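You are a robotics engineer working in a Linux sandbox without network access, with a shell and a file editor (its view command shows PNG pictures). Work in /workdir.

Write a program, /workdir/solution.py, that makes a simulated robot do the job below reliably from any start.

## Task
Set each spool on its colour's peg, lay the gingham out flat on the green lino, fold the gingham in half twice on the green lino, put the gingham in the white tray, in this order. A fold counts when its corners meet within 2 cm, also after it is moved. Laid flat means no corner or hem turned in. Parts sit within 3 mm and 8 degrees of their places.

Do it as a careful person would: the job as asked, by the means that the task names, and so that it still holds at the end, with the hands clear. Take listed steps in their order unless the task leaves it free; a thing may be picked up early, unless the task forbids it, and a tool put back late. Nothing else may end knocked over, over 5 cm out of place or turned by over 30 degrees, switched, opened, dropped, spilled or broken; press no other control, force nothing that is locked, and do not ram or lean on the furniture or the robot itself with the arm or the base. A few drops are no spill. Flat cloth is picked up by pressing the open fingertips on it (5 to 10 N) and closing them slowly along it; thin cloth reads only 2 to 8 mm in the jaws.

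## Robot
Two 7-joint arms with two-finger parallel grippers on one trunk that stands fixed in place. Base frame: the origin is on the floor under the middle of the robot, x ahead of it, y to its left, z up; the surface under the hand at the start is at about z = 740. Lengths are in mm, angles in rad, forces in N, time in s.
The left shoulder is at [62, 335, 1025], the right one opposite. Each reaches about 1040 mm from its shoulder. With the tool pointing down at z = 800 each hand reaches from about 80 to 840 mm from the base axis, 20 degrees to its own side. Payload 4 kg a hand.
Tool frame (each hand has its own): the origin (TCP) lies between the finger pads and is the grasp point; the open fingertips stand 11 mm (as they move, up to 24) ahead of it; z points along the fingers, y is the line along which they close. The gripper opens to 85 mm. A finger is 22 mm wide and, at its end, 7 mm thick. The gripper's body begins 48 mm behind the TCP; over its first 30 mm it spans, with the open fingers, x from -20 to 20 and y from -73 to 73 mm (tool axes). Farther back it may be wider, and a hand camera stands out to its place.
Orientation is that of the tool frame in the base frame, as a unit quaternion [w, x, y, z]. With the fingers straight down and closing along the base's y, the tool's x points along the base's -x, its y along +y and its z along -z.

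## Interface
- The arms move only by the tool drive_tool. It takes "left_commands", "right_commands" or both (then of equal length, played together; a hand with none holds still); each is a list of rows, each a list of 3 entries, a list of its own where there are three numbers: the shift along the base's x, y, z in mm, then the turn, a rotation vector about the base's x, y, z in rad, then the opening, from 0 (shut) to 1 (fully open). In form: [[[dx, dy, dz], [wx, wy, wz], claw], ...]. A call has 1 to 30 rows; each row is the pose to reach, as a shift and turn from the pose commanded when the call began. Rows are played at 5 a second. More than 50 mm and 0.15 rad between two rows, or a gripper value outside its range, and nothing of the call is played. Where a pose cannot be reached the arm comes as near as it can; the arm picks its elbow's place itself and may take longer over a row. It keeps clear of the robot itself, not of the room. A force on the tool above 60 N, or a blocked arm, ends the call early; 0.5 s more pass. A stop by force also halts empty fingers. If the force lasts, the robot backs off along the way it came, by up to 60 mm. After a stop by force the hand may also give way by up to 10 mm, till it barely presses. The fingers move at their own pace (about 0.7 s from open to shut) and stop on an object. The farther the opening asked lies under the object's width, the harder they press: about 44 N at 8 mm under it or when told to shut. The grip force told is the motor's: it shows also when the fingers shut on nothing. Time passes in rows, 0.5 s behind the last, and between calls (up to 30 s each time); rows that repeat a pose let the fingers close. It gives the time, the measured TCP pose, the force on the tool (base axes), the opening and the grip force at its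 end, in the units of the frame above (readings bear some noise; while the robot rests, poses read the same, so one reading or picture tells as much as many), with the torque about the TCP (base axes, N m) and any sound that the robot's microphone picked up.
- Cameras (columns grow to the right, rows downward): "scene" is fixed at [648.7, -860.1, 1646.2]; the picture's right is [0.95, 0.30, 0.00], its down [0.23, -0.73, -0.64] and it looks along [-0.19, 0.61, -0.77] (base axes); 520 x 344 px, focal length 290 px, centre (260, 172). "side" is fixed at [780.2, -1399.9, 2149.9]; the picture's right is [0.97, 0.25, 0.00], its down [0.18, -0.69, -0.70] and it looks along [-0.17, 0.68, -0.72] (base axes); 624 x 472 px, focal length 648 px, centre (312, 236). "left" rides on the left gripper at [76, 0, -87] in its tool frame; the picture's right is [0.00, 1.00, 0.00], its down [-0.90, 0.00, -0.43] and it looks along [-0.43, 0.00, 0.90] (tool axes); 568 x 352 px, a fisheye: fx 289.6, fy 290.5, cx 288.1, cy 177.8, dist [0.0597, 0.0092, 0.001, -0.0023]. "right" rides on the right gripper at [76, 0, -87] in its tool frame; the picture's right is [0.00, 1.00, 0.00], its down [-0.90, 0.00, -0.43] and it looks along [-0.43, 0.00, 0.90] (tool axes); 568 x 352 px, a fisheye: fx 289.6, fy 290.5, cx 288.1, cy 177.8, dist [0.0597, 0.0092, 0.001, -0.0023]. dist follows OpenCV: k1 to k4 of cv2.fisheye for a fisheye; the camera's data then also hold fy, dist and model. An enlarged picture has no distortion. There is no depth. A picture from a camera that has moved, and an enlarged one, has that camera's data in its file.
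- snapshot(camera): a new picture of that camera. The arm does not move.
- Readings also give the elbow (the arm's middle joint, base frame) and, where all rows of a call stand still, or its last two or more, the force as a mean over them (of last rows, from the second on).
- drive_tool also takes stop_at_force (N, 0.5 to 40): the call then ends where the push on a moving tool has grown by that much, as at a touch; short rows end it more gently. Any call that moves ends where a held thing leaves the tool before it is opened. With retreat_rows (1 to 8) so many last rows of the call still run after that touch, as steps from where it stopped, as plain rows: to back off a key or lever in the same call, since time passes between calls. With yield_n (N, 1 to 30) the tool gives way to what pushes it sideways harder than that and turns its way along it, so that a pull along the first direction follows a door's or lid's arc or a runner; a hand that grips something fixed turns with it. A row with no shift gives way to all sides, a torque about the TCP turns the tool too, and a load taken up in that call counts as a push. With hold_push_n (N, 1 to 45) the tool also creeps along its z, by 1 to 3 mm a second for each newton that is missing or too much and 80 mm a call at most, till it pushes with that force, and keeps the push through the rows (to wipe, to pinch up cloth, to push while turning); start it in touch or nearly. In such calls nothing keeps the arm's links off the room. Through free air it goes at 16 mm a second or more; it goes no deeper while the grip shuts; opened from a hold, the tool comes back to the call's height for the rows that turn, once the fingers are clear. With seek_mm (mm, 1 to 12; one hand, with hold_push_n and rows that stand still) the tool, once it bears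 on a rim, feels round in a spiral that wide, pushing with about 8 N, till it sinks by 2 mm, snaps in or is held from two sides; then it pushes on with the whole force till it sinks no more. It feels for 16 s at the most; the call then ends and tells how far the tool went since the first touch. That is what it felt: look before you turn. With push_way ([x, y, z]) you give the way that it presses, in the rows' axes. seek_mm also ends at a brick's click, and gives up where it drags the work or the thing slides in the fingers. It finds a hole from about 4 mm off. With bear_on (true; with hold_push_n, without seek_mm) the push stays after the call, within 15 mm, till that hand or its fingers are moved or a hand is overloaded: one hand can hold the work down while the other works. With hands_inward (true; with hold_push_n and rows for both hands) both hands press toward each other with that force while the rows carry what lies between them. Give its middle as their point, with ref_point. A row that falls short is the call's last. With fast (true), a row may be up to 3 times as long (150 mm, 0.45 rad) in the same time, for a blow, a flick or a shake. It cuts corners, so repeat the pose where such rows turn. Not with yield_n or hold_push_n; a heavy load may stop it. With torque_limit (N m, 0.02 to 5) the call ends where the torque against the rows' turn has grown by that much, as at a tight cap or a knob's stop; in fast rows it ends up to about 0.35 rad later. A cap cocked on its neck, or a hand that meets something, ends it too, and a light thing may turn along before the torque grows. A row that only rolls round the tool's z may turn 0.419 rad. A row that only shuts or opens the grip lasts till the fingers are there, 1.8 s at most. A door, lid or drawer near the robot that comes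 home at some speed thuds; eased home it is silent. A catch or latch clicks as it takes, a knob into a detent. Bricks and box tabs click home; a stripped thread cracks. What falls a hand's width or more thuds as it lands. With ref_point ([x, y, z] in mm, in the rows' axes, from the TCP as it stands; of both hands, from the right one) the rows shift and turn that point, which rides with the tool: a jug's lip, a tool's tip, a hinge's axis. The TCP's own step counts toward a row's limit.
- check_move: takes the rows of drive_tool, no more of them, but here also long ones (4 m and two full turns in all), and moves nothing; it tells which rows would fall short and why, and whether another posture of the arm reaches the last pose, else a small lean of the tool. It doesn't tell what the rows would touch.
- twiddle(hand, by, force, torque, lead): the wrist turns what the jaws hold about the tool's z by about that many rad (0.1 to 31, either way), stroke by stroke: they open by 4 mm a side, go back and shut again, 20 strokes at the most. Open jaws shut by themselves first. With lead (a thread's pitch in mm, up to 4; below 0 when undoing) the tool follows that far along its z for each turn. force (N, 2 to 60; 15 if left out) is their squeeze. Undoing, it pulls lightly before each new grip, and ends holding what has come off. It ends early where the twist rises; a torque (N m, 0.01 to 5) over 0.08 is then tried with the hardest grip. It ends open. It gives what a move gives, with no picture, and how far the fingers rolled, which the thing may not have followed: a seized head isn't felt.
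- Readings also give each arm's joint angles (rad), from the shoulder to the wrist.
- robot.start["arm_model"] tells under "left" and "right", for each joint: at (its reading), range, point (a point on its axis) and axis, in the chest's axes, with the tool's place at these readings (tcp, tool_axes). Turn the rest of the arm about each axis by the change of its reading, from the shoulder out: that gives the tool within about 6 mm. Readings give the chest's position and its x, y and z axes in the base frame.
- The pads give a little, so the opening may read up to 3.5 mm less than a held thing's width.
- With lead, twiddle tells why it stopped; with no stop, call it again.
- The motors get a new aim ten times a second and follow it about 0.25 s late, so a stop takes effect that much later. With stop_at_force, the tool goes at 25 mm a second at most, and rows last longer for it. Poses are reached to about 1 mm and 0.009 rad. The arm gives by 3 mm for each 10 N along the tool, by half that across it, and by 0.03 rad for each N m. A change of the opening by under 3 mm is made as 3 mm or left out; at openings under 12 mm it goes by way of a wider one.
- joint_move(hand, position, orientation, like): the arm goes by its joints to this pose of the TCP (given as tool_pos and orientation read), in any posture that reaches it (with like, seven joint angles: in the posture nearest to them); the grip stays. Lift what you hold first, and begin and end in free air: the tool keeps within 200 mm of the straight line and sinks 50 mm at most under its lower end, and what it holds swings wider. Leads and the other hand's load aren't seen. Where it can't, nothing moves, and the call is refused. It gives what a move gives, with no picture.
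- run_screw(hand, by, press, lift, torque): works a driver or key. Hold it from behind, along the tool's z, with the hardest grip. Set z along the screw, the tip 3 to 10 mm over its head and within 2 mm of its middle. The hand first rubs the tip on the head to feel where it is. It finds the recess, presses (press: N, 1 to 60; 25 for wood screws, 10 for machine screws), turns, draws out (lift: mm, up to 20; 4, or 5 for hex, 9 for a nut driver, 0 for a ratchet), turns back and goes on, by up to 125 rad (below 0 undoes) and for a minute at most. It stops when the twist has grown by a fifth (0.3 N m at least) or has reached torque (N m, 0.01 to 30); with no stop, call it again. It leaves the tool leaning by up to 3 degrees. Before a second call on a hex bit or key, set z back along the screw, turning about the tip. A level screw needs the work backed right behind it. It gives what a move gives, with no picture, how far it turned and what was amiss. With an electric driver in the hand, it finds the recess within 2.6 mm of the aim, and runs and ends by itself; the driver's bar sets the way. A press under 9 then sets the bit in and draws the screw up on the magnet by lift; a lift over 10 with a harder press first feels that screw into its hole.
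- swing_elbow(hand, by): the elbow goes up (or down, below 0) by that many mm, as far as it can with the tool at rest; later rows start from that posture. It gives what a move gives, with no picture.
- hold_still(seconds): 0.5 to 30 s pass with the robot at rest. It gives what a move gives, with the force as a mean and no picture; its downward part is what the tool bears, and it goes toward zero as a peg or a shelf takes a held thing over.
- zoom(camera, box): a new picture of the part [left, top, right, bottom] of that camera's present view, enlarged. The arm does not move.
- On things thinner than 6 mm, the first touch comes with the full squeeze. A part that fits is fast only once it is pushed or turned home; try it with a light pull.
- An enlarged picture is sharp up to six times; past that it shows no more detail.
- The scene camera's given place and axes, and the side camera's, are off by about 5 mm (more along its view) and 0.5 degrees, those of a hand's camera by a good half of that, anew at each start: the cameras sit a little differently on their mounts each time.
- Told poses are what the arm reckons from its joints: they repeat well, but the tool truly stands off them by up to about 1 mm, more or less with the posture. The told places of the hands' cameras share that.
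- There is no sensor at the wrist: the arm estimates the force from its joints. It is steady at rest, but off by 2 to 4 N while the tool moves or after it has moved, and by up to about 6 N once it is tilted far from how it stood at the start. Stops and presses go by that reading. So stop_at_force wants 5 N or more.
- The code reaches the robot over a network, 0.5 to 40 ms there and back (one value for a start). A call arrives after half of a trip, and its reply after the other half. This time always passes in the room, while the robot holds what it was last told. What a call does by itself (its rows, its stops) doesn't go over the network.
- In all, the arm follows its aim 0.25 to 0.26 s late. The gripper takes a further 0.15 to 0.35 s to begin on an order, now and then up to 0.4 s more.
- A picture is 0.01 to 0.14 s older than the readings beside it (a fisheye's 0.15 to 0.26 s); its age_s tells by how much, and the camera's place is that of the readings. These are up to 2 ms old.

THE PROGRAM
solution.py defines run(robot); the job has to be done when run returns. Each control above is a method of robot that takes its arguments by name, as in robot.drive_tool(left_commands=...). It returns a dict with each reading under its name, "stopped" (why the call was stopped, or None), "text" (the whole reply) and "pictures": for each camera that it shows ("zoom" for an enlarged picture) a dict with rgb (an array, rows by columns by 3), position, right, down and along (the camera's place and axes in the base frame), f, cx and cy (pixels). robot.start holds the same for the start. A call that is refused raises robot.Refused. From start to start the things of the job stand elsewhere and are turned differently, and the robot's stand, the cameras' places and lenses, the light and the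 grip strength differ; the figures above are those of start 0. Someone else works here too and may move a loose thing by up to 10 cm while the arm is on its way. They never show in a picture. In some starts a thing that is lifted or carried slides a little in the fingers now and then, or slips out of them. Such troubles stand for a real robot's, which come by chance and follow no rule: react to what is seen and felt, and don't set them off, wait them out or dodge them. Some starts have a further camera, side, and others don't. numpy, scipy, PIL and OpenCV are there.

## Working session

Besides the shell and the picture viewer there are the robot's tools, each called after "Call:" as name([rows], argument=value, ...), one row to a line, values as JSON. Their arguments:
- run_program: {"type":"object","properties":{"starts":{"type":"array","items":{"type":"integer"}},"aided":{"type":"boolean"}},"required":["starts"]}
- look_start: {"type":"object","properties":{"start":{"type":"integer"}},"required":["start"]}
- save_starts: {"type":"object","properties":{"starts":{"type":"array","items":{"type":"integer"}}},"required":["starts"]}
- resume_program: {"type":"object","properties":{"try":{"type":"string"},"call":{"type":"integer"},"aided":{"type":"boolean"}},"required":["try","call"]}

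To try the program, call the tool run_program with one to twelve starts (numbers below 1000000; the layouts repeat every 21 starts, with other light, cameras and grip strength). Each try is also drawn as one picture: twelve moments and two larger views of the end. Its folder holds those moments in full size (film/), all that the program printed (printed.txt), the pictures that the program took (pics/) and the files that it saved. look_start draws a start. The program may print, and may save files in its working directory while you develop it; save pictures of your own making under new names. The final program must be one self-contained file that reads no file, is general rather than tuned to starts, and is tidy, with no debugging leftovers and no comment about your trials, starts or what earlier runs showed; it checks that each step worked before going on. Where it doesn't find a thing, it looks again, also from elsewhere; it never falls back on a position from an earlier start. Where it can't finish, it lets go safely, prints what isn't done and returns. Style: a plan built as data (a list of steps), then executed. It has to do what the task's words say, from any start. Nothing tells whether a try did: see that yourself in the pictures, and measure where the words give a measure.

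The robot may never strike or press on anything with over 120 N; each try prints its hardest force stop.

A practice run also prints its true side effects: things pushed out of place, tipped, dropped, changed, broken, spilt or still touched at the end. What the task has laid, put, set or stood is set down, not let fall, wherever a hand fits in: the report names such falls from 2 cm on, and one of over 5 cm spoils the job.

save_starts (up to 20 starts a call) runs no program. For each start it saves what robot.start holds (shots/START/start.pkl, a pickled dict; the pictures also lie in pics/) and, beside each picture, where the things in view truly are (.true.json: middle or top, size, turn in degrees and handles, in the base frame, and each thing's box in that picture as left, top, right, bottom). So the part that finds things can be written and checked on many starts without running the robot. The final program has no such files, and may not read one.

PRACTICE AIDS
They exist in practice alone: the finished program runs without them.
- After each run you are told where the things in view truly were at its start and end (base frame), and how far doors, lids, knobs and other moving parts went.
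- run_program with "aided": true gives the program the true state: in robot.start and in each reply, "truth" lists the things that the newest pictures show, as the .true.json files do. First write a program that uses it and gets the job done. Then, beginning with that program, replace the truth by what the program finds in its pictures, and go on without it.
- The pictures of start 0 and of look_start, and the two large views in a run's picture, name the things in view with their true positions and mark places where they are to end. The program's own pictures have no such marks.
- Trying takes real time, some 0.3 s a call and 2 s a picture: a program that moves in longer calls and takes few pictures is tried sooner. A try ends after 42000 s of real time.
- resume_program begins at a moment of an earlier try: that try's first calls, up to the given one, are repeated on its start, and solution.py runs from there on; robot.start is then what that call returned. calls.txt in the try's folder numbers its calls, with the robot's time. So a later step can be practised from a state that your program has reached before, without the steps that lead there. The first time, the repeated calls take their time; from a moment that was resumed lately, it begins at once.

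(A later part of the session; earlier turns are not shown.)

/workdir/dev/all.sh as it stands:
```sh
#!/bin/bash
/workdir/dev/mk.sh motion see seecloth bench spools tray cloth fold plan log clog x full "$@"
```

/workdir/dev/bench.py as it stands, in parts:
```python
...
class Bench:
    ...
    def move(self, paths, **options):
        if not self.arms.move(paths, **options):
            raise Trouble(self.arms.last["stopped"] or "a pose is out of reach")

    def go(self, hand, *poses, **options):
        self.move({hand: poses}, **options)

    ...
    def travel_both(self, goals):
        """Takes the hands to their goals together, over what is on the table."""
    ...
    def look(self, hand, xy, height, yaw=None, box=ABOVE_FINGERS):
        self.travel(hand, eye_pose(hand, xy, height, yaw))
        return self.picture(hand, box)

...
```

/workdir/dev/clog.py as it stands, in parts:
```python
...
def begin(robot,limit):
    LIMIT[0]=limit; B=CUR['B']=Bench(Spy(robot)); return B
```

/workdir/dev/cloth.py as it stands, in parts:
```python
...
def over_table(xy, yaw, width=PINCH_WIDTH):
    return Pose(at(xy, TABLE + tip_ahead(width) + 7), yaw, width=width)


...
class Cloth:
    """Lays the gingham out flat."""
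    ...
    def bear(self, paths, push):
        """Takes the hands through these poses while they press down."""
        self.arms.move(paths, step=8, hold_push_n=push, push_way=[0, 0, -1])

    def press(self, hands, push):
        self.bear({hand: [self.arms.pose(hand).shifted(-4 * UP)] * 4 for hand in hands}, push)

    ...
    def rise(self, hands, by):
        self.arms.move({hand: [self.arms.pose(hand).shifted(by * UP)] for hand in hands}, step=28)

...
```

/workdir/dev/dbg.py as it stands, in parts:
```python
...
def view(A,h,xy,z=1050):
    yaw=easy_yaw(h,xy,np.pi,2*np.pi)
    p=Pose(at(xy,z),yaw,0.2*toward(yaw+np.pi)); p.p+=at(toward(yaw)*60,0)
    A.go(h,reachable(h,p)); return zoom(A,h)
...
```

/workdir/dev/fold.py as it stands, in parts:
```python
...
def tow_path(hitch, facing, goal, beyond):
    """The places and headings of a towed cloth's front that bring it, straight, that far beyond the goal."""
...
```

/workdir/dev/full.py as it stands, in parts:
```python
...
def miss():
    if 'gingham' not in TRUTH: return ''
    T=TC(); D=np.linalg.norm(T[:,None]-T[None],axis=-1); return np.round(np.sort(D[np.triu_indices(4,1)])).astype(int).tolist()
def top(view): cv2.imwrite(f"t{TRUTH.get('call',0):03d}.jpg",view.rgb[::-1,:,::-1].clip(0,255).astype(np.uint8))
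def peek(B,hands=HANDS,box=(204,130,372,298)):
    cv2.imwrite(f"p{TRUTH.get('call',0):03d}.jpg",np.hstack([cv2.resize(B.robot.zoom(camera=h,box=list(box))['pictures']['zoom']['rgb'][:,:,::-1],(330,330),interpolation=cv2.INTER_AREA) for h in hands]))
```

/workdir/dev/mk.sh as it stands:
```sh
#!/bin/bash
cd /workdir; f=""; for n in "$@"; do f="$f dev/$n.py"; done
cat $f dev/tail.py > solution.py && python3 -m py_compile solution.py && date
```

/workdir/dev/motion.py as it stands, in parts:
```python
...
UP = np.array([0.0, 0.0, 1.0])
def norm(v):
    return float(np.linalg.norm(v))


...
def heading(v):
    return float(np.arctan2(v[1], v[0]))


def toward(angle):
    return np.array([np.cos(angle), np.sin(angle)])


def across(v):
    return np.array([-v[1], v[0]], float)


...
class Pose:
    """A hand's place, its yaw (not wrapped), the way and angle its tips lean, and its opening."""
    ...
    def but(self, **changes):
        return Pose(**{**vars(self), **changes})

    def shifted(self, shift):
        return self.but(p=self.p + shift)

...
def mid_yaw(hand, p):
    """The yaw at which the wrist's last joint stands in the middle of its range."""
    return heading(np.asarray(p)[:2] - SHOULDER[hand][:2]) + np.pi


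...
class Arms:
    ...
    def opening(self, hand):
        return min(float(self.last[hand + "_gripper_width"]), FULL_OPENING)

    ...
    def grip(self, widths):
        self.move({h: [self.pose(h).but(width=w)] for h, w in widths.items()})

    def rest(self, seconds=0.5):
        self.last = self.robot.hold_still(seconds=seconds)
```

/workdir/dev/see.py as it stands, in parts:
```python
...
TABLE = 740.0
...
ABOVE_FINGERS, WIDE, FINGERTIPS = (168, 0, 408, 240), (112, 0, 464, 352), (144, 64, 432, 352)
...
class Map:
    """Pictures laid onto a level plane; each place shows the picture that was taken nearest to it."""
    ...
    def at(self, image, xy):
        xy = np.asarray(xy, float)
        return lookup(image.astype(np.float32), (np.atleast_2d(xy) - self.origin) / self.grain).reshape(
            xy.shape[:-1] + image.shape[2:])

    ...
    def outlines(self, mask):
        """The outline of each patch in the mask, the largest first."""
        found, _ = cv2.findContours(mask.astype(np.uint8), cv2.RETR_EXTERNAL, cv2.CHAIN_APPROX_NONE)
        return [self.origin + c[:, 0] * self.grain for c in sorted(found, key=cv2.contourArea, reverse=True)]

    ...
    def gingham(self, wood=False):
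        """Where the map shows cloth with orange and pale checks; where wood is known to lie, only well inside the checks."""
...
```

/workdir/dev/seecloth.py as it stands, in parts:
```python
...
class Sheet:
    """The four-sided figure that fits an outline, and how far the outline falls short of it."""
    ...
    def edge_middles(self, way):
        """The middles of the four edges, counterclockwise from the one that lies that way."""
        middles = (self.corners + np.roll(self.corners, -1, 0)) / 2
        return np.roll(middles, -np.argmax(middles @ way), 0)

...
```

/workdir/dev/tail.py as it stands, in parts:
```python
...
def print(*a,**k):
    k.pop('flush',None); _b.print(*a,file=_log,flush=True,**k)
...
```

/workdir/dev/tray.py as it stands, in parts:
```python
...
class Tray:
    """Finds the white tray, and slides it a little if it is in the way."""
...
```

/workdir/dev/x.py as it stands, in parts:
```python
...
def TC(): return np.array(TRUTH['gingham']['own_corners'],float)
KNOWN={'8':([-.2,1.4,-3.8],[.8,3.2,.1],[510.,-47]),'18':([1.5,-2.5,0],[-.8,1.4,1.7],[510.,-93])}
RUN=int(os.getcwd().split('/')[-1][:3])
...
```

```bash
cd /workdir && python3 - <<'E'
import cv2,numpy as np
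d='runs/093_start8/'
p=cv2.imread(d+'p094.jpg')
T=[p[:,:330],p[:,330:],cv2.imread(d+'v109.jpg')[170:-170,170:-170],cv2.imread(d+'t116.jpg'),cv2.imread(d+'p120.jpg'),cv2.imread(d+'t131.jpg')]
import glob
for r in ('077','078','079','089_start135'):
    f=sorted(glob.glob(f'runs/{r}*/p[0-9e]*.jpg')); print(f)
    if f:
        i=cv2.imread(f[-1]); T.append(i[:330,:330])
T=[cv2.resize(t,(300,300),interpolation=cv2.INTER_AREA) for t in T]; T+=[T[0]*0]*(-len(T)%5)
cv2.imwrite('view/m.png',np.vstack([np.hstack(T[i:i+5]) for i in range(0,len(T),5)]))
E
grep -A3 "put the" runs/089_start135/log.txt | cut -c1-170;  grep  "pinched" runs/089_start135/log.txt | tail -1| cut -c1-170; cat dev/e37.py
```

```text
['runs/077_start8/p009.jpg', 'runs/077_start8/p011.jpg', 'runs/077_start8/p013.jpg', 'runs/077_start8/p015.jpg']
['runs/078_start8/p009.jpg', 'runs/078_start8/p011.jpg', 'runs/078_start8/p013.jpg', 'runs/078_start8/p015.jpg']
['runs/079_start8/p009.jpg', 'runs/079_start8/p011.jpg', 'runs/079_start8/p013.jpg', 'runs/079_start8/p015.jpg']
['runs/089_start135/p647.jpg', 'runs/089_start135/p673.jpg']
[662 t1272] == put the gingham in the tray
[669 t1286] FOLD deeper [7.  5.5] broader [4.9 3.1] flaw 4.6 miss [2, 6, 6, 10, 11, 12] [[545, -36, 743], [542, -31, 742], [533, -38, 741], [543, -37, 744]] 0.27
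[669 t1286] TRAY over 443 [[545, -36, 743], [542, -31, 742], [533, -38, 741], [543, -37, 744]] 0.27
[673 t1296] pinched r[364, 56, 789] w3.6 [[529, -34, 743], [528, -31, 742], [519, -37, 741], [524, -36, 745]] 0.24
[673 t1296] pinched r[364, 56, 789] w3.6 [[529, -34, 743], [528, -31, 742], [519, -37, 741], [524, -36, 745]] 0.24
def run(robot):
    B=begin(robot,3000); l,r,p=KNOWN[os.getcwd().split('start')[-1]]; B.offsets={'left':np.array(l),'right':np.array(r)}
    A=B.arms; T=Tray(B); C=Cloth(B,T); F=Folder(C,T); A.rest(); T.middle=np.array([478.5,-429.6]); T.way=toward(np.radians(-73.4))
    B.park('left'); h='right'; mid=np.array([503.,61]); view=Map([B.look(h,mid,400,box=WIDE)],TABLE+5,mid,130); sheet=Sheet(view.outlines(view.gingham())[0]); top(view); state(f'strip {miss()} {sheet.corners.ravel()}')
    front,rear=sheet.edge_middles(toward(np.pi))[::2]; facing=heading(front-rear); f=toward(facing)
    kind,W,inside=VAR[RUN]
    hitch=front-inside*f; path=tow_path(hitch,facing,T.middle,norm(front-rear)/2-inside)
    yaw=easy_yaw(h,front,facing+(np.pi/2 if kind=='edge' else 0))-facing
    yaw=max(yaw+np.array([0,-np.pi,np.pi]),key=lambda y:-max(abs(y+f_-mid_yaw(h,p)) for p,f_,_ in path))
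    pose=over_table(hitch,facing+yaw,W).shifted(6*UP)
    if kind=='edge': pose=pose.shifted(at(TILT*22*f,0)).but(lean=-TILT*f)
    C.pinch({h:pose}); peek(B,[h]); state(f'FOLD {miss()}')
    rows=[Pose(at(p,TABLE+min(np.interp(left,[0,25,70],[34,50,74]),54+3*i)),f_+yaw,width=0) for i,(p,f_,left) in enumerate(path)]
    n=len(rows)//3+1
    for k in range(3): B.go(h,*rows[k*n:k*n+n]); state(f'FOLD tow {miss()}'); peek(B,[h],(84,0,484,352))
    A.grip({h:W-6 if kind=='edge' else W}); A.go(h,*[A.pose(h).shifted(at(8*T.way*(kind=='edge'),rise)) for rise in (25,70)],step=20)
    top(Map([B.look(h,T.middle,400,box=WIDE)],TABLE+10,T.middle,170)); state(f'TRAY {miss()}')
VAR={77:('edge',40,4),78:('x',31,15),79:('x',44,15)}
```

View /workdir/view/m.png

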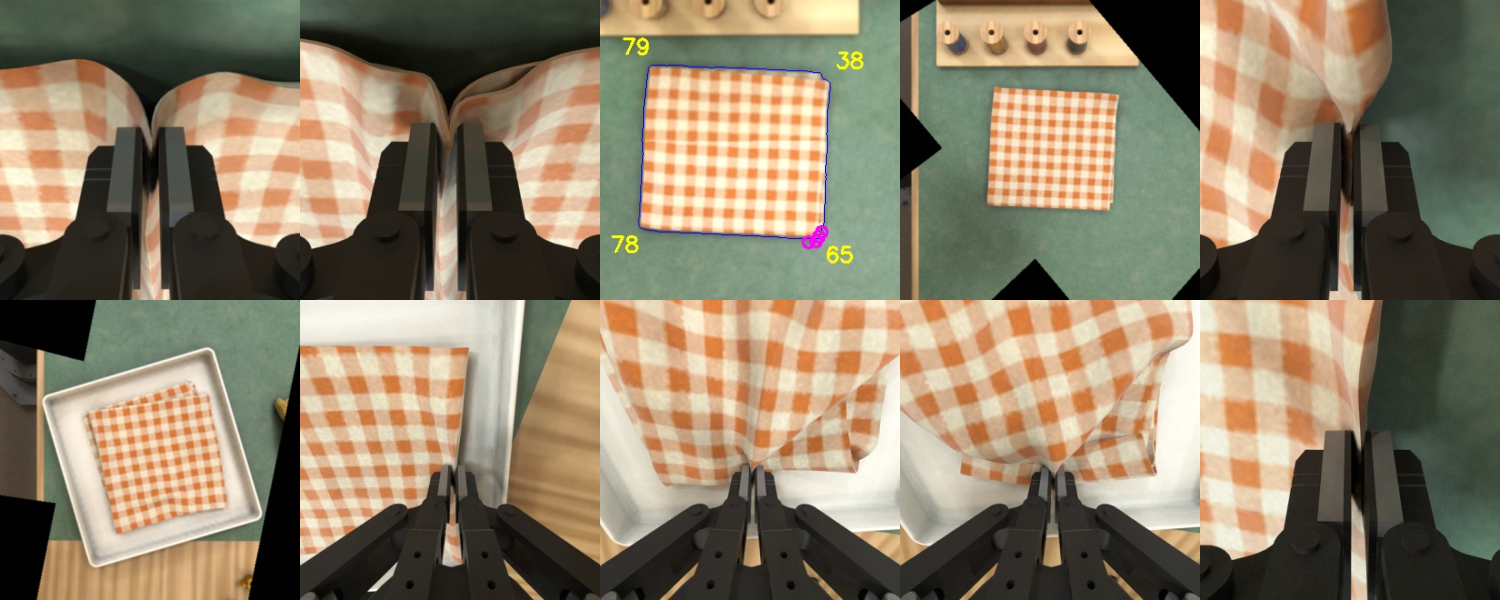

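```bash
cd /workdir && sed -n 222,228p runs/093_start8/calls.txt && cat > dev/e44.py <<'E'
def run(robot):
    B=begin(robot,3000); l,r,p=KNOWN[os.getcwd().split('start')[-1]]; B.offsets={'left':np.array(l),'right':np.array(r)}
    A=B.arms; T=Tray(B); C=Cloth(B,None,T); A.rest(); T.middle=np.array([478.5,-429.6]); T.way=toward(np.radians(-73.4))
    h='right'; mid=TC()[:,:2].mean(0)+[-92,90]; view=Map([B.look(h,mid,400,box=WIDE)],TABLE+4,mid,122); sheet=Sheet(view.outlines(view.gingham())[0])
    front,rear=sheet.edge_middles(toward(np.pi))[::2]; facing=heading(front-rear); f=toward(facing); T0=TC()
    W,face,still,tilt,push,tow=VAR[RUN]; print('strip',VAR[RUN],front,miss())
    hitch=front-4*f; path=tow_path(hitch,facing,T.middle,norm(front-rear)/2-10)
    roll=min(np.pi/2*np.arange(-5,6,2),key=lambda r:max(abs(g+r-mid_yaw(h,p)) for p,g,_ in path))
    pose=over_table(front-(face-W/2)*f+22*tilt*f,facing+roll,W).but(lean=-tilt*f).shifted(8*UP)
    def rep(tag): print('pinched',tag,'w',A.opening(h),'moved',(TC()-T0)[:,:2]@f,'side',(TC()-T0)[:,:2]@across(f),miss())
    B.travel_both({h:pose}); C.press([h],push); peek(B,[h]); now=A.pose(h)
    if still:
        n=int(W//5); A.move({h:[now.but(width=W*(1-k/n)).shifted(at(-f*still*W/2*k/n,0)) for k in range(1,n+1)]},hold_push_n=push,push_way=[0,0,-1])
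    C.bear({h:[A.pose(h).but(width=0)]},push); rep('shut'); peek(B,[h]); C.rise([h],28); rep('up'); peek(B,[h])
    if tow:
        B.go(h,*[Pose(at(p,TABLE+min(np.interp(left,[0,25,70],[34,50,74]),54+3*i)),g+roll,width=0) for i,(p,g,left) in enumerate(path)])
        A.grip({h:34}); A.go(h,*[A.pose(h).shifted(at(8*T.way,rise)) for rise in (25,70)],step=20)
        top(Map([B.look(h,T.middle,400,box=WIDE)],TABLE+10,T.middle,170)); print('TRAY',miss())
VAR={94:(40,24,0,.15,6,0),95:(36,24,1,.15,6,0),96:(30,18,0,.15,6,0),97:(30,18,1,.15,6,0),98:(44,32,1,.12,6,0)}
E
dev/all.sh e44
```

```text
222 452.2 s hold_still
223 452.3 s zoom
224 456.1 s drive_tool
225 457.1 s hold_still
226 457.1 s zoom
227 462.6 s drive_tool
228 464.0 s drive_tool
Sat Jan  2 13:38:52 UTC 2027
```

Call:
resume_program(try="093_start8", call=225, aided=true)

```text
start 8: the program ran to its end; ended at 470 s after 11 calls; force stops 0; side effects: cover fabric is still touched; picture: runs/094_start8/film.png
truly, at the start (base frame, mm): red linen spool middle [493.0, 207.0, 769.0], turned -90.0 degrees; green linen spool middle [641.0, 231.0, 769.0], turned -14.0 degrees; blue linen spool middle [373.0, 207.0, 769.0], turned -90.0 degrees; yellow linen spool middle [433.0, 207.0, 769.0], turned -90.0 degrees; black linen spool middle [553.0, 207.0, 769.0], turned -90.0 degrees; gingham middle [778.0, 235.0, 759.0], its own corners [[781.0, 200.0, 742.0], [794.0, 108.0, 756.0], [798.0, 100.0, 763.0], [672.0, 289.0, 741.0]], 27% lying open; green lino top [590.0, -85.0, 740.0], turned -90.0 degrees; fabric tray top [476.0, -430.0, 744.0], turned -73.0 degrees; thread stand middle [493.0, 295.0, 772.0], turned -90.0 degrees; thread board middle [493.0, 255.0, 744.0], turned -90.0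 degrees; white tray middle [476.0, -430.0, 755.0], turned -73.0 degrees; yellow painting t-shirt middle [766.0, -410.0, 775.0], its own corners (two of the hem, then the upper outer ends) [[847.0, -415.0, 742.0], [771.0, -433.0, 741.0], [750.0, -312.0, 741.0], [827.0, -483.0, 743.0]], the middle of its top edge [674.0, -357.0, 742.0], 17% lying open
truly, at the end (base frame, mm): red linen spool middle [493.0, 207.0, 769.0], turned -90.0 degrees; green linen spool middle [672.0, 236.0, 754.0], turned -90.0 degrees; blue linen spool middle [373.0, 207.0, 769.0], turned -90.0 degrees; yellow linen spool middle [433.0, 207.0, 769.0], turned -90.0 degrees; black linen spool middle [553.0, 207.0, 769.0], turned -90.0 degrees; gingham middle [503.0, 47.0, 747.0], its own corners [[593.0, -39.0, 742.0], [582.0, -45.0, 741.0], [588.0, -44.0, 746.0], [594.0, -33.0, 744.0]], 25% lying open; green lino top [590.0, -85.0, 740.0], turned -90.0 degrees; fabric tray top [476.0, -430.0, 744.0], turned -73.0 degrees; thread board middle [493.0, 255.0, 744.0], turned -90.0 degrees; thread stand middle [493.0, 295.0, 772.0], turned -90.0 degrees
```

```bash
cd /workdir; cat runs/094_start8/log.txt | cut -c1-170
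```

```text
strip (40, 24, 0, 0.15, 6, 0) [420.6  54.1] [6, 7, 9, 12, 13, 18]
pinched shut w 3.6 moved [7. 6. 9. 8.] side [ 0.3  0.3  0.4 -0.6] [7, 7, 9, 12, 13, 17]
pinched up w 3.6 moved [13.  13.  15.  15.1] side [-0.4 -0.4 -0.3 -1.3] [6, 8, 8, 13, 13, 17]
```

Call:
resume_program(try="093_start8", call=225, aided=true)

```text
start 8: the program ran to its end; ended at 472 s after 12 calls; force stops 0; side effects: cover fabric is still touched; picture: runs/095_start8/film.png
truly, at the start (base frame, mm): red linen spool middle [493.0, 207.0, 769.0], turned -90.0 degrees; green linen spool middle [641.0, 231.0, 769.0], turned -14.0 degrees; blue linen spool middle [373.0, 207.0, 769.0], turned -90.0 degrees; yellow linen spool middle [433.0, 207.0, 769.0], turned -90.0 degrees; black linen spool middle [553.0, 207.0, 769.0], turned -90.0 degrees; gingham middle [778.0, 235.0, 759.0], its own corners [[781.0, 200.0, 742.0], [794.0, 108.0, 756.0], [798.0, 100.0, 763.0], [672.0, 289.0, 741.0]], 27% lying open; green lino top [590.0, -85.0, 740.0], turned -90.0 degrees; fabric tray top [476.0, -430.0, 744.0], turned -73.0 degrees; thread stand middle [493.0, 295.0, 772.0], turned -90.0 degrees; thread board middle [493.0, 255.0, 744.0], turned -90.0 degrees; white tray middle [476.0, -430.0, 755.0], turned -73.0 degrees; yellow painting t-shirt middle [766.0, -410.0, 775.0], its own corners (two of the hem, then the upper outer ends) [[847.0, -415.0, 742.0], [771.0, -433.0, 741.0], [750.0, -312.0, 741.0], [827.0, -483.0, 743.0]], the middle of its top edge [674.0, -357.0, 742.0], 17% lying open
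truly, at the end (base frame, mm): red linen spool middle [493.0, 207.0, 769.0], turned -90.0 degrees; green linen spool middle [672.0, 236.0, 754.0], turned -90.0 degrees; blue linen spool middle [373.0, 207.0, 769.0], turned -90.0 degrees; yellow linen spool middle [433.0, 207.0, 769.0], turned -90.0 degrees; black linen spool middle [553.0, 207.0, 769.0], turned -90.0 degrees; gingham middle [520.0, 46.0, 747.0], its own corners [[609.0, -40.0, 741.0], [598.0, -46.0, 741.0], [605.0, -45.0, 745.0], [611.0, -34.0, 743.0]], 25% lying open; green lino top [590.0, -85.0, 740.0], turned -90.0 degrees; fabric tray top [476.0, -430.0, 744.0], turned -73.0 degrees; thread board middle [493.0, 255.0, 744.0], turned -90.0 degrees; thread stand middle [493.0, 295.0, 772.0], turned -90.0 degrees
```

Call:
resume_program(try="093_start8", call=225, aided=true)

```text
start 8: the program ran to its end; ended at 470 s after 11 calls; force stops 0; side effects: cover fabric is still touched; picture: runs/096_start8/film.png
truly, at the start (base frame, mm): red linen spool middle [493.0, 207.0, 769.0], turned -90.0 degrees; green linen spool middle [641.0, 231.0, 769.0], turned -14.0 degrees; blue linen spool middle [373.0, 207.0, 769.0], turned -90.0 degrees; yellow linen spool middle [433.0, 207.0, 769.0], turned -90.0 degrees; black linen spool middle [553.0, 207.0, 769.0], turned -90.0 degrees; gingham middle [778.0, 235.0, 759.0], its own corners [[781.0, 200.0, 742.0], [794.0, 108.0, 756.0], [798.0, 100.0, 763.0], [672.0, 289.0, 741.0]], 27% lying open; green lino top [590.0, -85.0, 740.0], turned -90.0 degrees; fabric tray top [476.0, -430.0, 744.0], turned -73.0 degrees; thread stand middle [493.0, 295.0, 772.0], turned -90.0 degrees; thread board middle [493.0, 255.0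, 744.0], turned -90.0 degrees; white tray middle [476.0, -430.0, 755.0], turned -73.0 degrees; yellow painting t-shirt middle [766.0, -410.0, 775.0], its own corners (two of the hem, then the upper outer ends) [[847.0, -415.0, 742.0], [771.0, -433.0, 741.0], [750.0, -312.0, 741.0], [827.0, -483.0, 743.0]], the middle of its top edge [674.0, -357.0, 742.0], 17% lying open
truly, at the end (base frame, mm): red linen spool middle [493.0, 207.0, 769.0], turned -90.0 degrees; green linen spool middle [672.0, 236.0, 754.0], turned -90.0 degrees; blue linen spool middle [373.0, 207.0, 769.0], turned -90.0 degrees; yellow linen spool middle [433.0, 207.0, 769.0], turned -90.0 degrees; black linen spool middle [553.0, 207.0, 769.0], turned -90.0 degrees; gingham middle [504.0, 47.0, 747.0], its own corners [[593.0, -40.0, 742.0], [583.0, -45.0, 741.0], [587.0, -44.0, 746.0], [594.0, -33.0, 744.0]], 25% lying open; green lino top [590.0, -85.0, 740.0], turned -90.0 degrees; fabric tray top [476.0, -430.0, 744.0], turned -73.0 degrees; thread board middle [493.0, 255.0, 744.0], turned -90.0 degrees; thread stand middle [493.0, 295.0, 772.0], turned -90.0 degrees
```

Call:
resume_program(try="093_start8", call=225, aided=true)

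```text
start 8: the program ran to its end; ended at 471 s after 12 calls; force stops 0; side effects: cover fabric is still touched; picture: runs/097_start8/film.png
truly, at the start (base frame, mm): red linen spool middle [493.0, 207.0, 769.0], turned -90.0 degrees; green linen spool middle [641.0, 231.0, 769.0], turned -14.0 degrees; blue linen spool middle [373.0, 207.0, 769.0], turned -90.0 degrees; yellow linen spool middle [433.0, 207.0, 769.0], turned -90.0 degrees; black linen spool middle [553.0, 207.0, 769.0], turned -90.0 degrees; gingham middle [778.0, 235.0, 759.0], its own corners [[781.0, 200.0, 742.0], [794.0, 108.0, 756.0], [798.0, 100.0, 763.0], [672.0, 289.0, 741.0]], 27% lying open; green lino top [590.0, -85.0, 740.0], turned -90.0 degrees; fabric tray top [476.0, -430.0, 744.0], turned -73.0 degrees; thread stand middle [493.0, 295.0, 772.0], turned -90.0 degrees; thread board middle [493.0, 255.0, 744.0], turned -90.0 degrees; white tray middle [476.0, -430.0, 755.0], turned -73.0 degrees; yellow painting t-shirt middle [766.0, -410.0, 775.0], its own corners (two of the hem, then the upper outer ends) [[847.0, -415.0, 742.0], [771.0, -433.0, 741.0], [750.0, -312.0, 741.0], [827.0, -483.0, 743.0]], the middle of its top edge [674.0, -357.0, 742.0], 17% lying open
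truly, at the end (base frame, mm): red linen spool middle [493.0, 207.0, 769.0], turned -90.0 degrees; green linen spool middle [672.0, 236.0, 754.0], turned -90.0 degrees; blue linen spool middle [373.0, 207.0, 769.0], turned -90.0 degrees; yellow linen spool middle [433.0, 207.0, 769.0], turned -90.0 degrees; black linen spool middle [553.0, 207.0, 769.0], turned -90.0 degrees; gingham middle [516.0, 47.0, 748.0], its own corners [[605.0, -40.0, 742.0], [594.0, -45.0, 741.0], [601.0, -45.0, 745.0], [607.0, -34.0, 743.0]], 24% lying open; green lino top [590.0, -85.0, 740.0], turned -90.0 degrees; fabric tray top [476.0, -430.0, 744.0], turned -73.0 degrees; thread board middle [493.0, 255.0, 744.0], turned -90.0 degrees; thread stand middle [493.0, 295.0, 772.0], turned -90.0 degrees
```

Call:
resume_program(try="093_start8", call=225, aided=true)

```text
start 8: the program ran to its end; ended at 472 s after 12 calls; force stops 0; side effects: cover fabric is still touched; picture: runs/098_start8/film.png
truly, at the start (base frame, mm): red linen spool middle [493.0, 207.0, 769.0], turned -90.0 degrees; green linen spool middle [641.0, 231.0, 769.0], turned -14.0 degrees; blue linen spool middle [373.0, 207.0, 769.0], turned -90.0 degrees; yellow linen spool middle [433.0, 207.0, 769.0], turned -90.0 degrees; black linen spool middle [553.0, 207.0, 769.0], turned -90.0 degrees; gingham middle [778.0, 235.0, 759.0], its own corners [[781.0, 200.0, 742.0], [794.0, 108.0, 756.0], [798.0, 100.0, 763.0], [672.0, 289.0, 741.0]], 27% lying open; green lino top [590.0, -85.0, 740.0], turned -90.0 degrees; fabric tray top [476.0, -430.0, 744.0], turned -73.0 degrees; thread stand middle [493.0, 295.0, 772.0], turned -90.0 degrees; thread board middle [493.0, 255.0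, 744.0], turned -90.0 degrees; white tray middle [476.0, -430.0, 755.0], turned -73.0 degrees; yellow painting t-shirt middle [766.0, -410.0, 775.0], its own corners (two of the hem, then the upper outer ends) [[847.0, -415.0, 742.0], [771.0, -433.0, 741.0], [750.0, -312.0, 741.0], [827.0, -483.0, 743.0]], the middle of its top edge [674.0, -357.0, 742.0], 17% lying open
truly, at the end (base frame, mm): red linen spool middle [493.0, 207.0, 769.0], turned -90.0 degrees; green linen spool middle [672.0, 236.0, 754.0], turned -90.0 degrees; blue linen spool middle [373.0, 207.0, 769.0], turned -90.0 degrees; yellow linen spool middle [433.0, 207.0, 769.0], turned -90.0 degrees; black linen spool middle [553.0, 207.0, 769.0], turned -90.0 degrees; gingham middle [523.0, 45.0, 749.0], its own corners [[612.0, -41.0, 741.0], [601.0, -46.0, 741.0], [607.0, -47.0, 745.0], [615.0, -35.0, 743.0]], 23% lying open; green lino top [590.0, -85.0, 740.0], turned -90.0 degrees; fabric tray top [476.0, -430.0, 744.0], turned -73.0 degrees; thread board middle [493.0, 255.0, 744.0], turned -90.0 degrees; thread stand middle [493.0, 295.0, 772.0], turned -90.0 degrees
```

```bash
cd /workdir; for r in 095 096 097 098; do cat runs/${r}_start8/log.txt | cut -c1-170; done; cat > dev/pp.py <<'E'
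import cv2,numpy as np,sys,glob
R=[]
for r in sys.argv[1:]:
    F=sorted(glob.glob(f'/workdir/runs/{r}_start*/[pt][0-9]*.jpg'),key=lambda f:f[-7:])
    R.append([cv2.resize(cv2.imread(f),(250,250),interpolation=cv2.INTER_AREA) for f in F])
n=max(map(len,R)); cv2.imwrite('/workdir/view/m.png',np.hstack([np.vstack(c+[c[0]*0]*(n-len(c))) for c in R]))
E
python3 dev/pp.py 094 095 096 097 098
```

```text
strip (36, 24, 1, 0.15, 6, 0) [420.5  54.2] [6, 7, 9, 12, 13, 18]
pinched shut w 7.2 moved [-2. -2. -2. -2.] side [-0.1 -0.1 -0.1 -1.1] [7, 8, 9, 13, 13, 19]
pinched up w 4.4 moved [-3. -3. -2. -2.] side [-0.1 -0.1 -0.1 -1.1] [7, 8, 8, 13, 13, 18]
strip (30, 18, 0, 0.15, 6, 0) [420.5  54.2] [6, 7, 9, 12, 13, 18]
pinched shut w 3.6 moved [ 8.  7. 10.  9.] side [ 0.4 -0.7  0.5 -0.6] [7, 7, 8, 11, 13, 17]
pinched up w 3.6 moved [13.  12.  16.  15.1] side [ 0.6 -0.4 -0.3 -1.3] [6, 7, 8, 11, 13, 17]
strip (30, 18, 1, 0.15, 6, 0) [420.5  54.2] [6, 7, 9, 12, 13, 18]
pinched shut w 4.4 moved [1. 1. 1. 2.] side [ 0.  -1.   0.  -0.9] [7, 7, 9, 12, 12, 17]
pinched up w 4.0 moved [1. 1. 2. 2.] side [ 0.  -1.   0.1 -0.9] [6, 7, 8, 12, 13, 17]
strip (44, 32, 1, 0.12, 6, 0) [420.5  54.2] [6, 7, 9, 12, 13, 18]
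pinched shut w 4.4 moved [-6. -6. -7. -6.] side [ 0.7 -0.3  0.7 -0.3] [7, 7, 10, 12, 12, 18]
pinched up w 4.0 moved [-6.  -6.  -4.1 -6. ] side [ 0.7 -0.3  1.8 -0.3] [7, 7, 9, 12, 15, 18]
```

View /workdir/view/m.png

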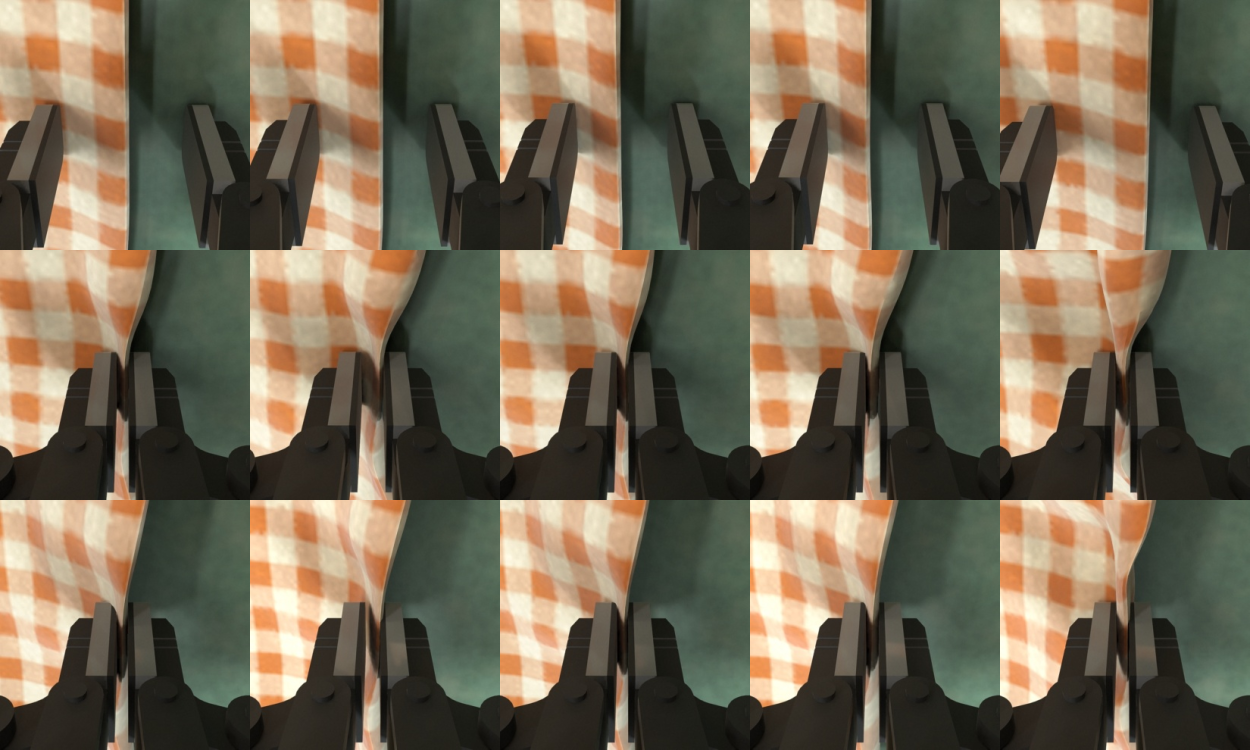

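```bash
cd /workdir && sed -i 's/^VAR=.*/VAR={99:(28,12,0,.2,6,0),100:(28,12,1,.2,6,0),101:(40,27,1,.15,6,0),102:(30,18,.6,.18,6,1),103:(30,16,0,.18,6,1)}/' dev/e44.py && dev/all.sh e44
```

```text
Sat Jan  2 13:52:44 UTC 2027
```

Call:
resume_program(try="093_start8", call=225, aided=true)

```text
start 8: the program ran to its end; ended at 470 s after 11 calls; force stops 0; side effects: none; picture: runs/099_start8/film.png
truly, at the start (base frame, mm): red linen spool middle [493.0, 207.0, 769.0], turned -90.0 degrees; green linen spool middle [641.0, 231.0, 769.0], turned -14.0 degrees; blue linen spool middle [373.0, 207.0, 769.0], turned -90.0 degrees; yellow linen spool middle [433.0, 207.0, 769.0], turned -90.0 degrees; black linen spool middle [553.0, 207.0, 769.0], turned -90.0 degrees; gingham middle [778.0, 235.0, 759.0], its own corners [[781.0, 200.0, 742.0], [794.0, 108.0, 756.0], [798.0, 100.0, 763.0], [672.0, 289.0, 741.0]], 27% lying open; green lino top [590.0, -85.0, 740.0], turned -90.0 degrees; fabric tray top [476.0, -430.0, 744.0], turned -73.0 degrees; thread stand middle [493.0, 295.0, 772.0], turned -90.0 degrees; thread board middle [493.0, 255.0, 744.0], turned -90.0 degrees; white tray middle [476.0, -430.0, 755.0], turned -73.0 degrees; yellow painting t-shirt middle [766.0, -410.0, 775.0], its own corners (two of the hem, then the upper outer ends) [[847.0, -415.0, 742.0], [771.0, -433.0, 741.0], [750.0, -312.0, 741.0], [827.0, -483.0, 743.0]], the middle of its top edge [674.0, -357.0, 742.0], 17% lying open
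truly, at the end (base frame, mm): red linen spool middle [493.0, 207.0, 769.0], turned -90.0 degrees; green linen spool middle [672.0, 236.0, 754.0], turned -90.0 degrees; blue linen spool middle [373.0, 207.0, 769.0], turned -90.0 degrees; yellow linen spool middle [433.0, 207.0, 769.0], turned -90.0 degrees; black linen spool middle [553.0, 207.0, 769.0], turned -90.0 degrees; gingham middle [515.0, 47.0, 744.0], its own corners [[606.0, -40.0, 741.0], [595.0, -46.0, 741.0], [599.0, -45.0, 746.0], [606.0, -34.0, 744.0]], 26% lying open; green lino top [590.0, -85.0, 740.0], turned -90.0 degrees; fabric tray top [476.0, -430.0, 744.0], turned -73.0 degrees; thread board middle [493.0, 255.0, 744.0], turned -90.0 degrees; thread stand middle [493.0, 295.0, 772.0], turned -90.0 degrees
```

Call:
resume_program(try="093_start8", call=225, aided=true)

```text
start 8: the program ran to its end; ended at 471 s after 12 calls; force stops 0; side effects: cover fabric is still touched; picture: runs/100_start8/film.png
truly, at the start (base frame, mm): red linen spool middle [493.0, 207.0, 769.0], turned -90.0 degrees; green linen spool middle [641.0, 231.0, 769.0], turned -14.0 degrees; blue linen spool middle [373.0, 207.0, 769.0], turned -90.0 degrees; yellow linen spool middle [433.0, 207.0, 769.0], turned -90.0 degrees; black linen spool middle [553.0, 207.0, 769.0], turned -90.0 degrees; gingham middle [778.0, 235.0, 759.0], its own corners [[781.0, 200.0, 742.0], [794.0, 108.0, 756.0], [798.0, 100.0, 763.0], [672.0, 289.0, 741.0]], 27% lying open; green lino top [590.0, -85.0, 740.0], turned -90.0 degrees; fabric tray top [476.0, -430.0, 744.0], turned -73.0 degrees; thread stand middle [493.0, 295.0, 772.0], turned -90.0 degrees; thread board middle [493.0, 255.0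, 744.0], turned -90.0 degrees; white tray middle [476.0, -430.0, 755.0], turned -73.0 degrees; yellow painting t-shirt middle [766.0, -410.0, 775.0], its own corners (two of the hem, then the upper outer ends) [[847.0, -415.0, 742.0], [771.0, -433.0, 741.0], [750.0, -312.0, 741.0], [827.0, -483.0, 743.0]], the middle of its top edge [674.0, -357.0, 742.0], 17% lying open
truly, at the end (base frame, mm): red linen spool middle [493.0, 207.0, 769.0], turned -90.0 degrees; green linen spool middle [672.0, 236.0, 754.0], turned -90.0 degrees; blue linen spool middle [373.0, 207.0, 769.0], turned -90.0 degrees; yellow linen spool middle [433.0, 207.0, 769.0], turned -90.0 degrees; black linen spool middle [553.0, 207.0, 769.0], turned -90.0 degrees; gingham middle [513.0, 47.0, 747.0], its own corners [[601.0, -40.0, 742.0], [591.0, -45.0, 741.0], [597.0, -45.0, 745.0], [603.0, -34.0, 743.0]], 25% lying open; green lino top [590.0, -85.0, 740.0], turned -90.0 degrees; fabric tray top [476.0, -430.0, 744.0], turned -73.0 degrees; thread board middle [493.0, 255.0, 744.0], turned -90.0 degrees; thread stand middle [493.0, 295.0, 772.0], turned -90.0 degrees
```

Call:
resume_program(try="093_start8", call=225, aided=true)

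```text
start 8: the program ran to its end; ended at 472 s after 12 calls; force stops 0; side effects: cover fabric is still touched; picture: runs/101_start8/film.png
truly, at the start (base frame, mm): red linen spool middle [493.0, 207.0, 769.0], turned -90.0 degrees; green linen spool middle [641.0, 231.0, 769.0], turned -14.0 degrees; blue linen spool middle [373.0, 207.0, 769.0], turned -90.0 degrees; yellow linen spool middle [433.0, 207.0, 769.0], turned -90.0 degrees; black linen spool middle [553.0, 207.0, 769.0], turned -90.0 degrees; gingham middle [778.0, 235.0, 759.0], its own corners [[781.0, 200.0, 742.0], [794.0, 108.0, 756.0], [798.0, 100.0, 763.0], [672.0, 289.0, 741.0]], 27% lying open; green lino top [590.0, -85.0, 740.0], turned -90.0 degrees; fabric tray top [476.0, -430.0, 744.0], turned -73.0 degrees; thread stand middle [493.0, 295.0, 772.0], turned -90.0 degrees; thread board middle [493.0, 255.0, 744.0], turned -90.0 degrees; white tray middle [476.0, -430.0, 755.0], turned -73.0 degrees; yellow painting t-shirt middle [766.0, -410.0, 775.0], its own corners (two of the hem, then the upper outer ends) [[847.0, -415.0, 742.0], [771.0, -433.0, 741.0], [750.0, -312.0, 741.0], [827.0, -483.0, 743.0]], the middle of its top edge [674.0, -357.0, 742.0], 17% lying open
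truly, at the end (base frame, mm): red linen spool middle [493.0, 207.0, 769.0], turned -90.0 degrees; green linen spool middle [672.0, 236.0, 754.0], turned -90.0 degrees; blue linen spool middle [373.0, 207.0, 769.0], turned -90.0 degrees; yellow linen spool middle [433.0, 207.0, 769.0], turned -90.0 degrees; black linen spool middle [553.0, 207.0, 769.0], turned -90.0 degrees; gingham middle [519.0, 45.0, 748.0], its own corners [[607.0, -41.0, 742.0], [596.0, -46.0, 741.0], [604.0, -46.0, 745.0], [610.0, -35.0, 743.0]], 24% lying open; green lino top [590.0, -85.0, 740.0], turned -90.0 degrees; fabric tray top [476.0, -430.0, 744.0], turned -73.0 degrees; thread board middle [493.0, 255.0, 744.0], turned -90.0 degrees; thread stand middle [493.0, 295.0, 772.0], turned -90.0 degrees
```

Call:
resume_program(try="093_start8", call=225, aided=true)

```text
start 8: the program ran to its end; ended at 485 s after 19 calls; force stops 0; side effects: none; picture: runs/102_start8/film.png
truly, at the start (base frame, mm): red linen spool middle [493.0, 207.0, 769.0], turned -90.0 degrees; green linen spool middle [641.0, 231.0, 769.0], turned -14.0 degrees; blue linen spool middle [373.0, 207.0, 769.0], turned -90.0 degrees; yellow linen spool middle [433.0, 207.0, 769.0], turned -90.0 degrees; black linen spool middle [553.0, 207.0, 769.0], turned -90.0 degrees; gingham middle [778.0, 235.0, 759.0], its own corners [[781.0, 200.0, 742.0], [794.0, 108.0, 756.0], [798.0, 100.0, 763.0], [672.0, 289.0, 741.0]], 27% lying open; green lino top [590.0, -85.0, 740.0], turned -90.0 degrees; fabric tray top [476.0, -430.0, 744.0], turned -73.0 degrees; thread stand middle [493.0, 295.0, 772.0], turned -90.0 degrees; thread board middle [493.0, 255.0, 744.0], turned -90.0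 degrees; white tray middle [476.0, -430.0, 755.0], turned -73.0 degrees; yellow painting t-shirt middle [766.0, -410.0, 775.0], its own corners (two of the hem, then the upper outer ends) [[847.0, -415.0, 742.0], [771.0, -433.0, 741.0], [750.0, -312.0, 741.0], [827.0, -483.0, 743.0]], the middle of its top edge [674.0, -357.0, 742.0], 17% lying open
truly, at the end (base frame, mm): red linen spool middle [493.0, 207.0, 769.0], turned -90.0 degrees; green linen spool middle [672.0, 236.0, 754.0], turned -90.0 degrees; blue linen spool middle [373.0, 207.0, 769.0], turned -90.0 degrees; yellow linen spool middle [433.0, 207.0, 769.0], turned -90.0 degrees; black linen spool middle [553.0, 207.0, 769.0], turned -90.0 degrees; gingham middle [478.0, -433.0, 748.0], its own corners [[534.0, -321.0, 746.0], [538.0, -326.0, 745.0], [536.0, -321.0, 750.0], [529.0, -322.0, 748.0]], 26% lying open; green lino top [590.0, -85.0, 740.0], turned -90.0 degrees; fabric tray top [476.0, -430.0, 744.0], turned -73.0 degrees; white tray middle [476.0, -430.0, 755.0], turned -73.0 degrees; thread stand middle [493.0, 295.0, 772.0], turned -90.0 degrees; wing nut middle [627.0, -620.0, 751.0], turned -10.0 degrees; thread board middle [493.0, 255.0, 744.0], turned -90.0 degrees; black collar middle [595.0, -665.0, 746.0], turned -90.0 degrees; yellow painting t-shirt middle [766.0, -410.0, 775.0], its own corners (two of the hem, then the upper outer ends) [[847.0, -415.0, 742.0], [771.0, -433.0, 741.0], [750.0, -312.0, 741.0], [827.0, -483.0, 743.0]], the middle of its top edge [674.0, -357.0, 742.0], 17% lying open; wing nut middle [692.0, -620.0, 751.0], turned 7.0 degrees; black collar middle [660.0, -665.0, 746.0], turned -90.0 degrees
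```

Call:
resume_program(try="093_start8", call=225, aided=true)

```text
start 8: the program ran to its end; ended at 484 s after 18 calls; force stops 0; side effects: none; picture: runs/103_start8/film.png
truly, at the start (base frame, mm): red linen spool middle [493.0, 207.0, 769.0], turned -90.0 degrees; green linen spool middle [641.0, 231.0, 769.0], turned -14.0 degrees; blue linen spool middle [373.0, 207.0, 769.0], turned -90.0 degrees; yellow linen spool middle [433.0, 207.0, 769.0], turned -90.0 degrees; black linen spool middle [553.0, 207.0, 769.0], turned -90.0 degrees; gingham middle [778.0, 235.0, 759.0], its own corners [[781.0, 200.0, 742.0], [794.0, 108.0, 756.0], [798.0, 100.0, 763.0], [672.0, 289.0, 741.0]], 27% lying open; green lino top [590.0, -85.0, 740.0], turned -90.0 degrees; fabric tray top [476.0, -430.0, 744.0], turned -73.0 degrees; thread stand middle [493.0, 295.0, 772.0], turned -90.0 degrees; thread board middle [493.0, 255.0, 744.0], turned -90.0 degrees; white tray middle [476.0, -430.0, 755.0], turned -73.0 degrees; yellow painting t-shirt middle [766.0, -410.0, 775.0], its own corners (two of the hem, then the upper outer ends) [[847.0, -415.0, 742.0], [771.0, -433.0, 741.0], [750.0, -312.0, 741.0], [827.0, -483.0, 743.0]], the middle of its top edge [674.0, -357.0, 742.0], 17% lying open
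truly, at the end (base frame, mm): red linen spool middle [493.0, 207.0, 769.0], turned -90.0 degrees; green linen spool middle [672.0, 236.0, 754.0], turned -90.0 degrees; blue linen spool middle [373.0, 207.0, 769.0], turned -90.0 degrees; yellow linen spool middle [433.0, 207.0, 769.0], turned -90.0 degrees; black linen spool middle [553.0, 207.0, 769.0], turned -90.0 degrees; gingham middle [474.0, -431.0, 748.0], its own corners [[528.0, -318.0, 746.0], [535.0, -325.0, 745.0], [533.0, -323.0, 750.0], [523.0, -320.0, 748.0]], 26% lying open; green lino top [590.0, -85.0, 740.0], turned -90.0 degrees; fabric tray top [476.0, -430.0, 744.0], turned -73.0 degrees; white tray middle [476.0, -430.0, 755.0], turned -73.0 degrees; thread stand middle [493.0, 295.0, 772.0], turned -90.0 degrees; wing nut middle [627.0, -620.0, 751.0], turned -10.0 degrees; thread board middle [493.0, 255.0, 744.0], turned -90.0 degrees; black collar middle [595.0, -665.0, 746.0], turned -90.0 degrees; yellow painting t-shirt middle [766.0, -410.0, 775.0], its own corners (two of the hem, then the upper outer ends) [[847.0, -415.0, 742.0], [771.0, -433.0, 741.0], [750.0, -312.0, 741.0], [827.0, -483.0, 743.0]], the middle of its top edge [674.0, -357.0, 742.0], 17% lying open; wing nut middle [692.0, -620.0, 751.0], turned 7.0 degrees; black collar middle [660.0, -665.0, 746.0], turned -90.0 degrees
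```

```bash
cd /workdir; for r in 099 100 101 102 103; do cat runs/${r}_start8/log.txt | cut -c1-170; done; python3 dev/pp.py 099 100 101 102 103
```

```text
strip (28, 12, 0, 0.2, 6, 0) [420.5  54.2] [6, 7, 9, 12, 13, 18]
pinched shut w 0.0 moved [0. 0. 4. 3.] side [ 0.   0.   0.2 -0.9] [6, 7, 10, 13, 13, 17]
pinched up w 0.0 moved [0. 0. 4. 3.] side [ 0.   0.   0.2 -0.9] [6, 7, 10, 13, 13, 17]
strip (28, 12, 1, 0.2, 6, 0) [420.5  54.2] [6, 7, 9, 12, 13, 18]
pinched shut w 3.6 moved [0. 0. 2. 2.] side [ 0.   0.   0.1 -0.9] [6, 8, 9, 13, 13, 17]
pinched up w 3.2 moved [5. 4. 6. 6.] side [ 0.2 -0.8  0.3 -0.7] [6, 7, 7, 11, 13, 16]
strip (40, 27, 1, 0.15, 6, 0) [420.5  54.2] [6, 7, 9, 12, 13, 18]
pinched shut w 6.4 moved [-3. -3. -4. -3.] side [ 0.9 -0.1  0.8 -0.1] [7, 7, 10, 12, 12, 18]
pinched up w 4.4 moved [-1. -1. -1. -1.] side [ 1. -0.  1. -0.] [7, 7, 9, 12, 13, 18]
strip (30, 18, 0.6, 0.18, 6, 1) [420.5  54.2] [6, 7, 9, 12, 13, 18]
pinched shut w 4.4 moved [3. 3. 4. 4.] side [ 0.1  0.1  0.2 -0.8] [7, 8, 9, 13, 13, 18]
pinched up w 4.0 moved [7. 6. 8. 8.] side [ 0.3 -0.7  0.4 -0.6] [6, 7, 7, 11, 13, 16]
TRAY [4, 5, 6, 7, 7, 10]
strip (30, 16, 0, 0.18, 6, 1) [420.5  54.2] [6, 7, 9, 12, 13, 18]
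pinched shut w 2.8 moved [1. 0. 5. 2.] side [ 0.   0.   0.2 -0.9] [6, 7, 10, 12, 15, 17]
pinched up w 1.6 moved [12.9 11.9 16.9 13.9] side [2.6 1.6 2.8 1.6] [6, 7, 9, 11, 14, 17]
TRAY [6, 6, 8, 10, 11, 13]
```

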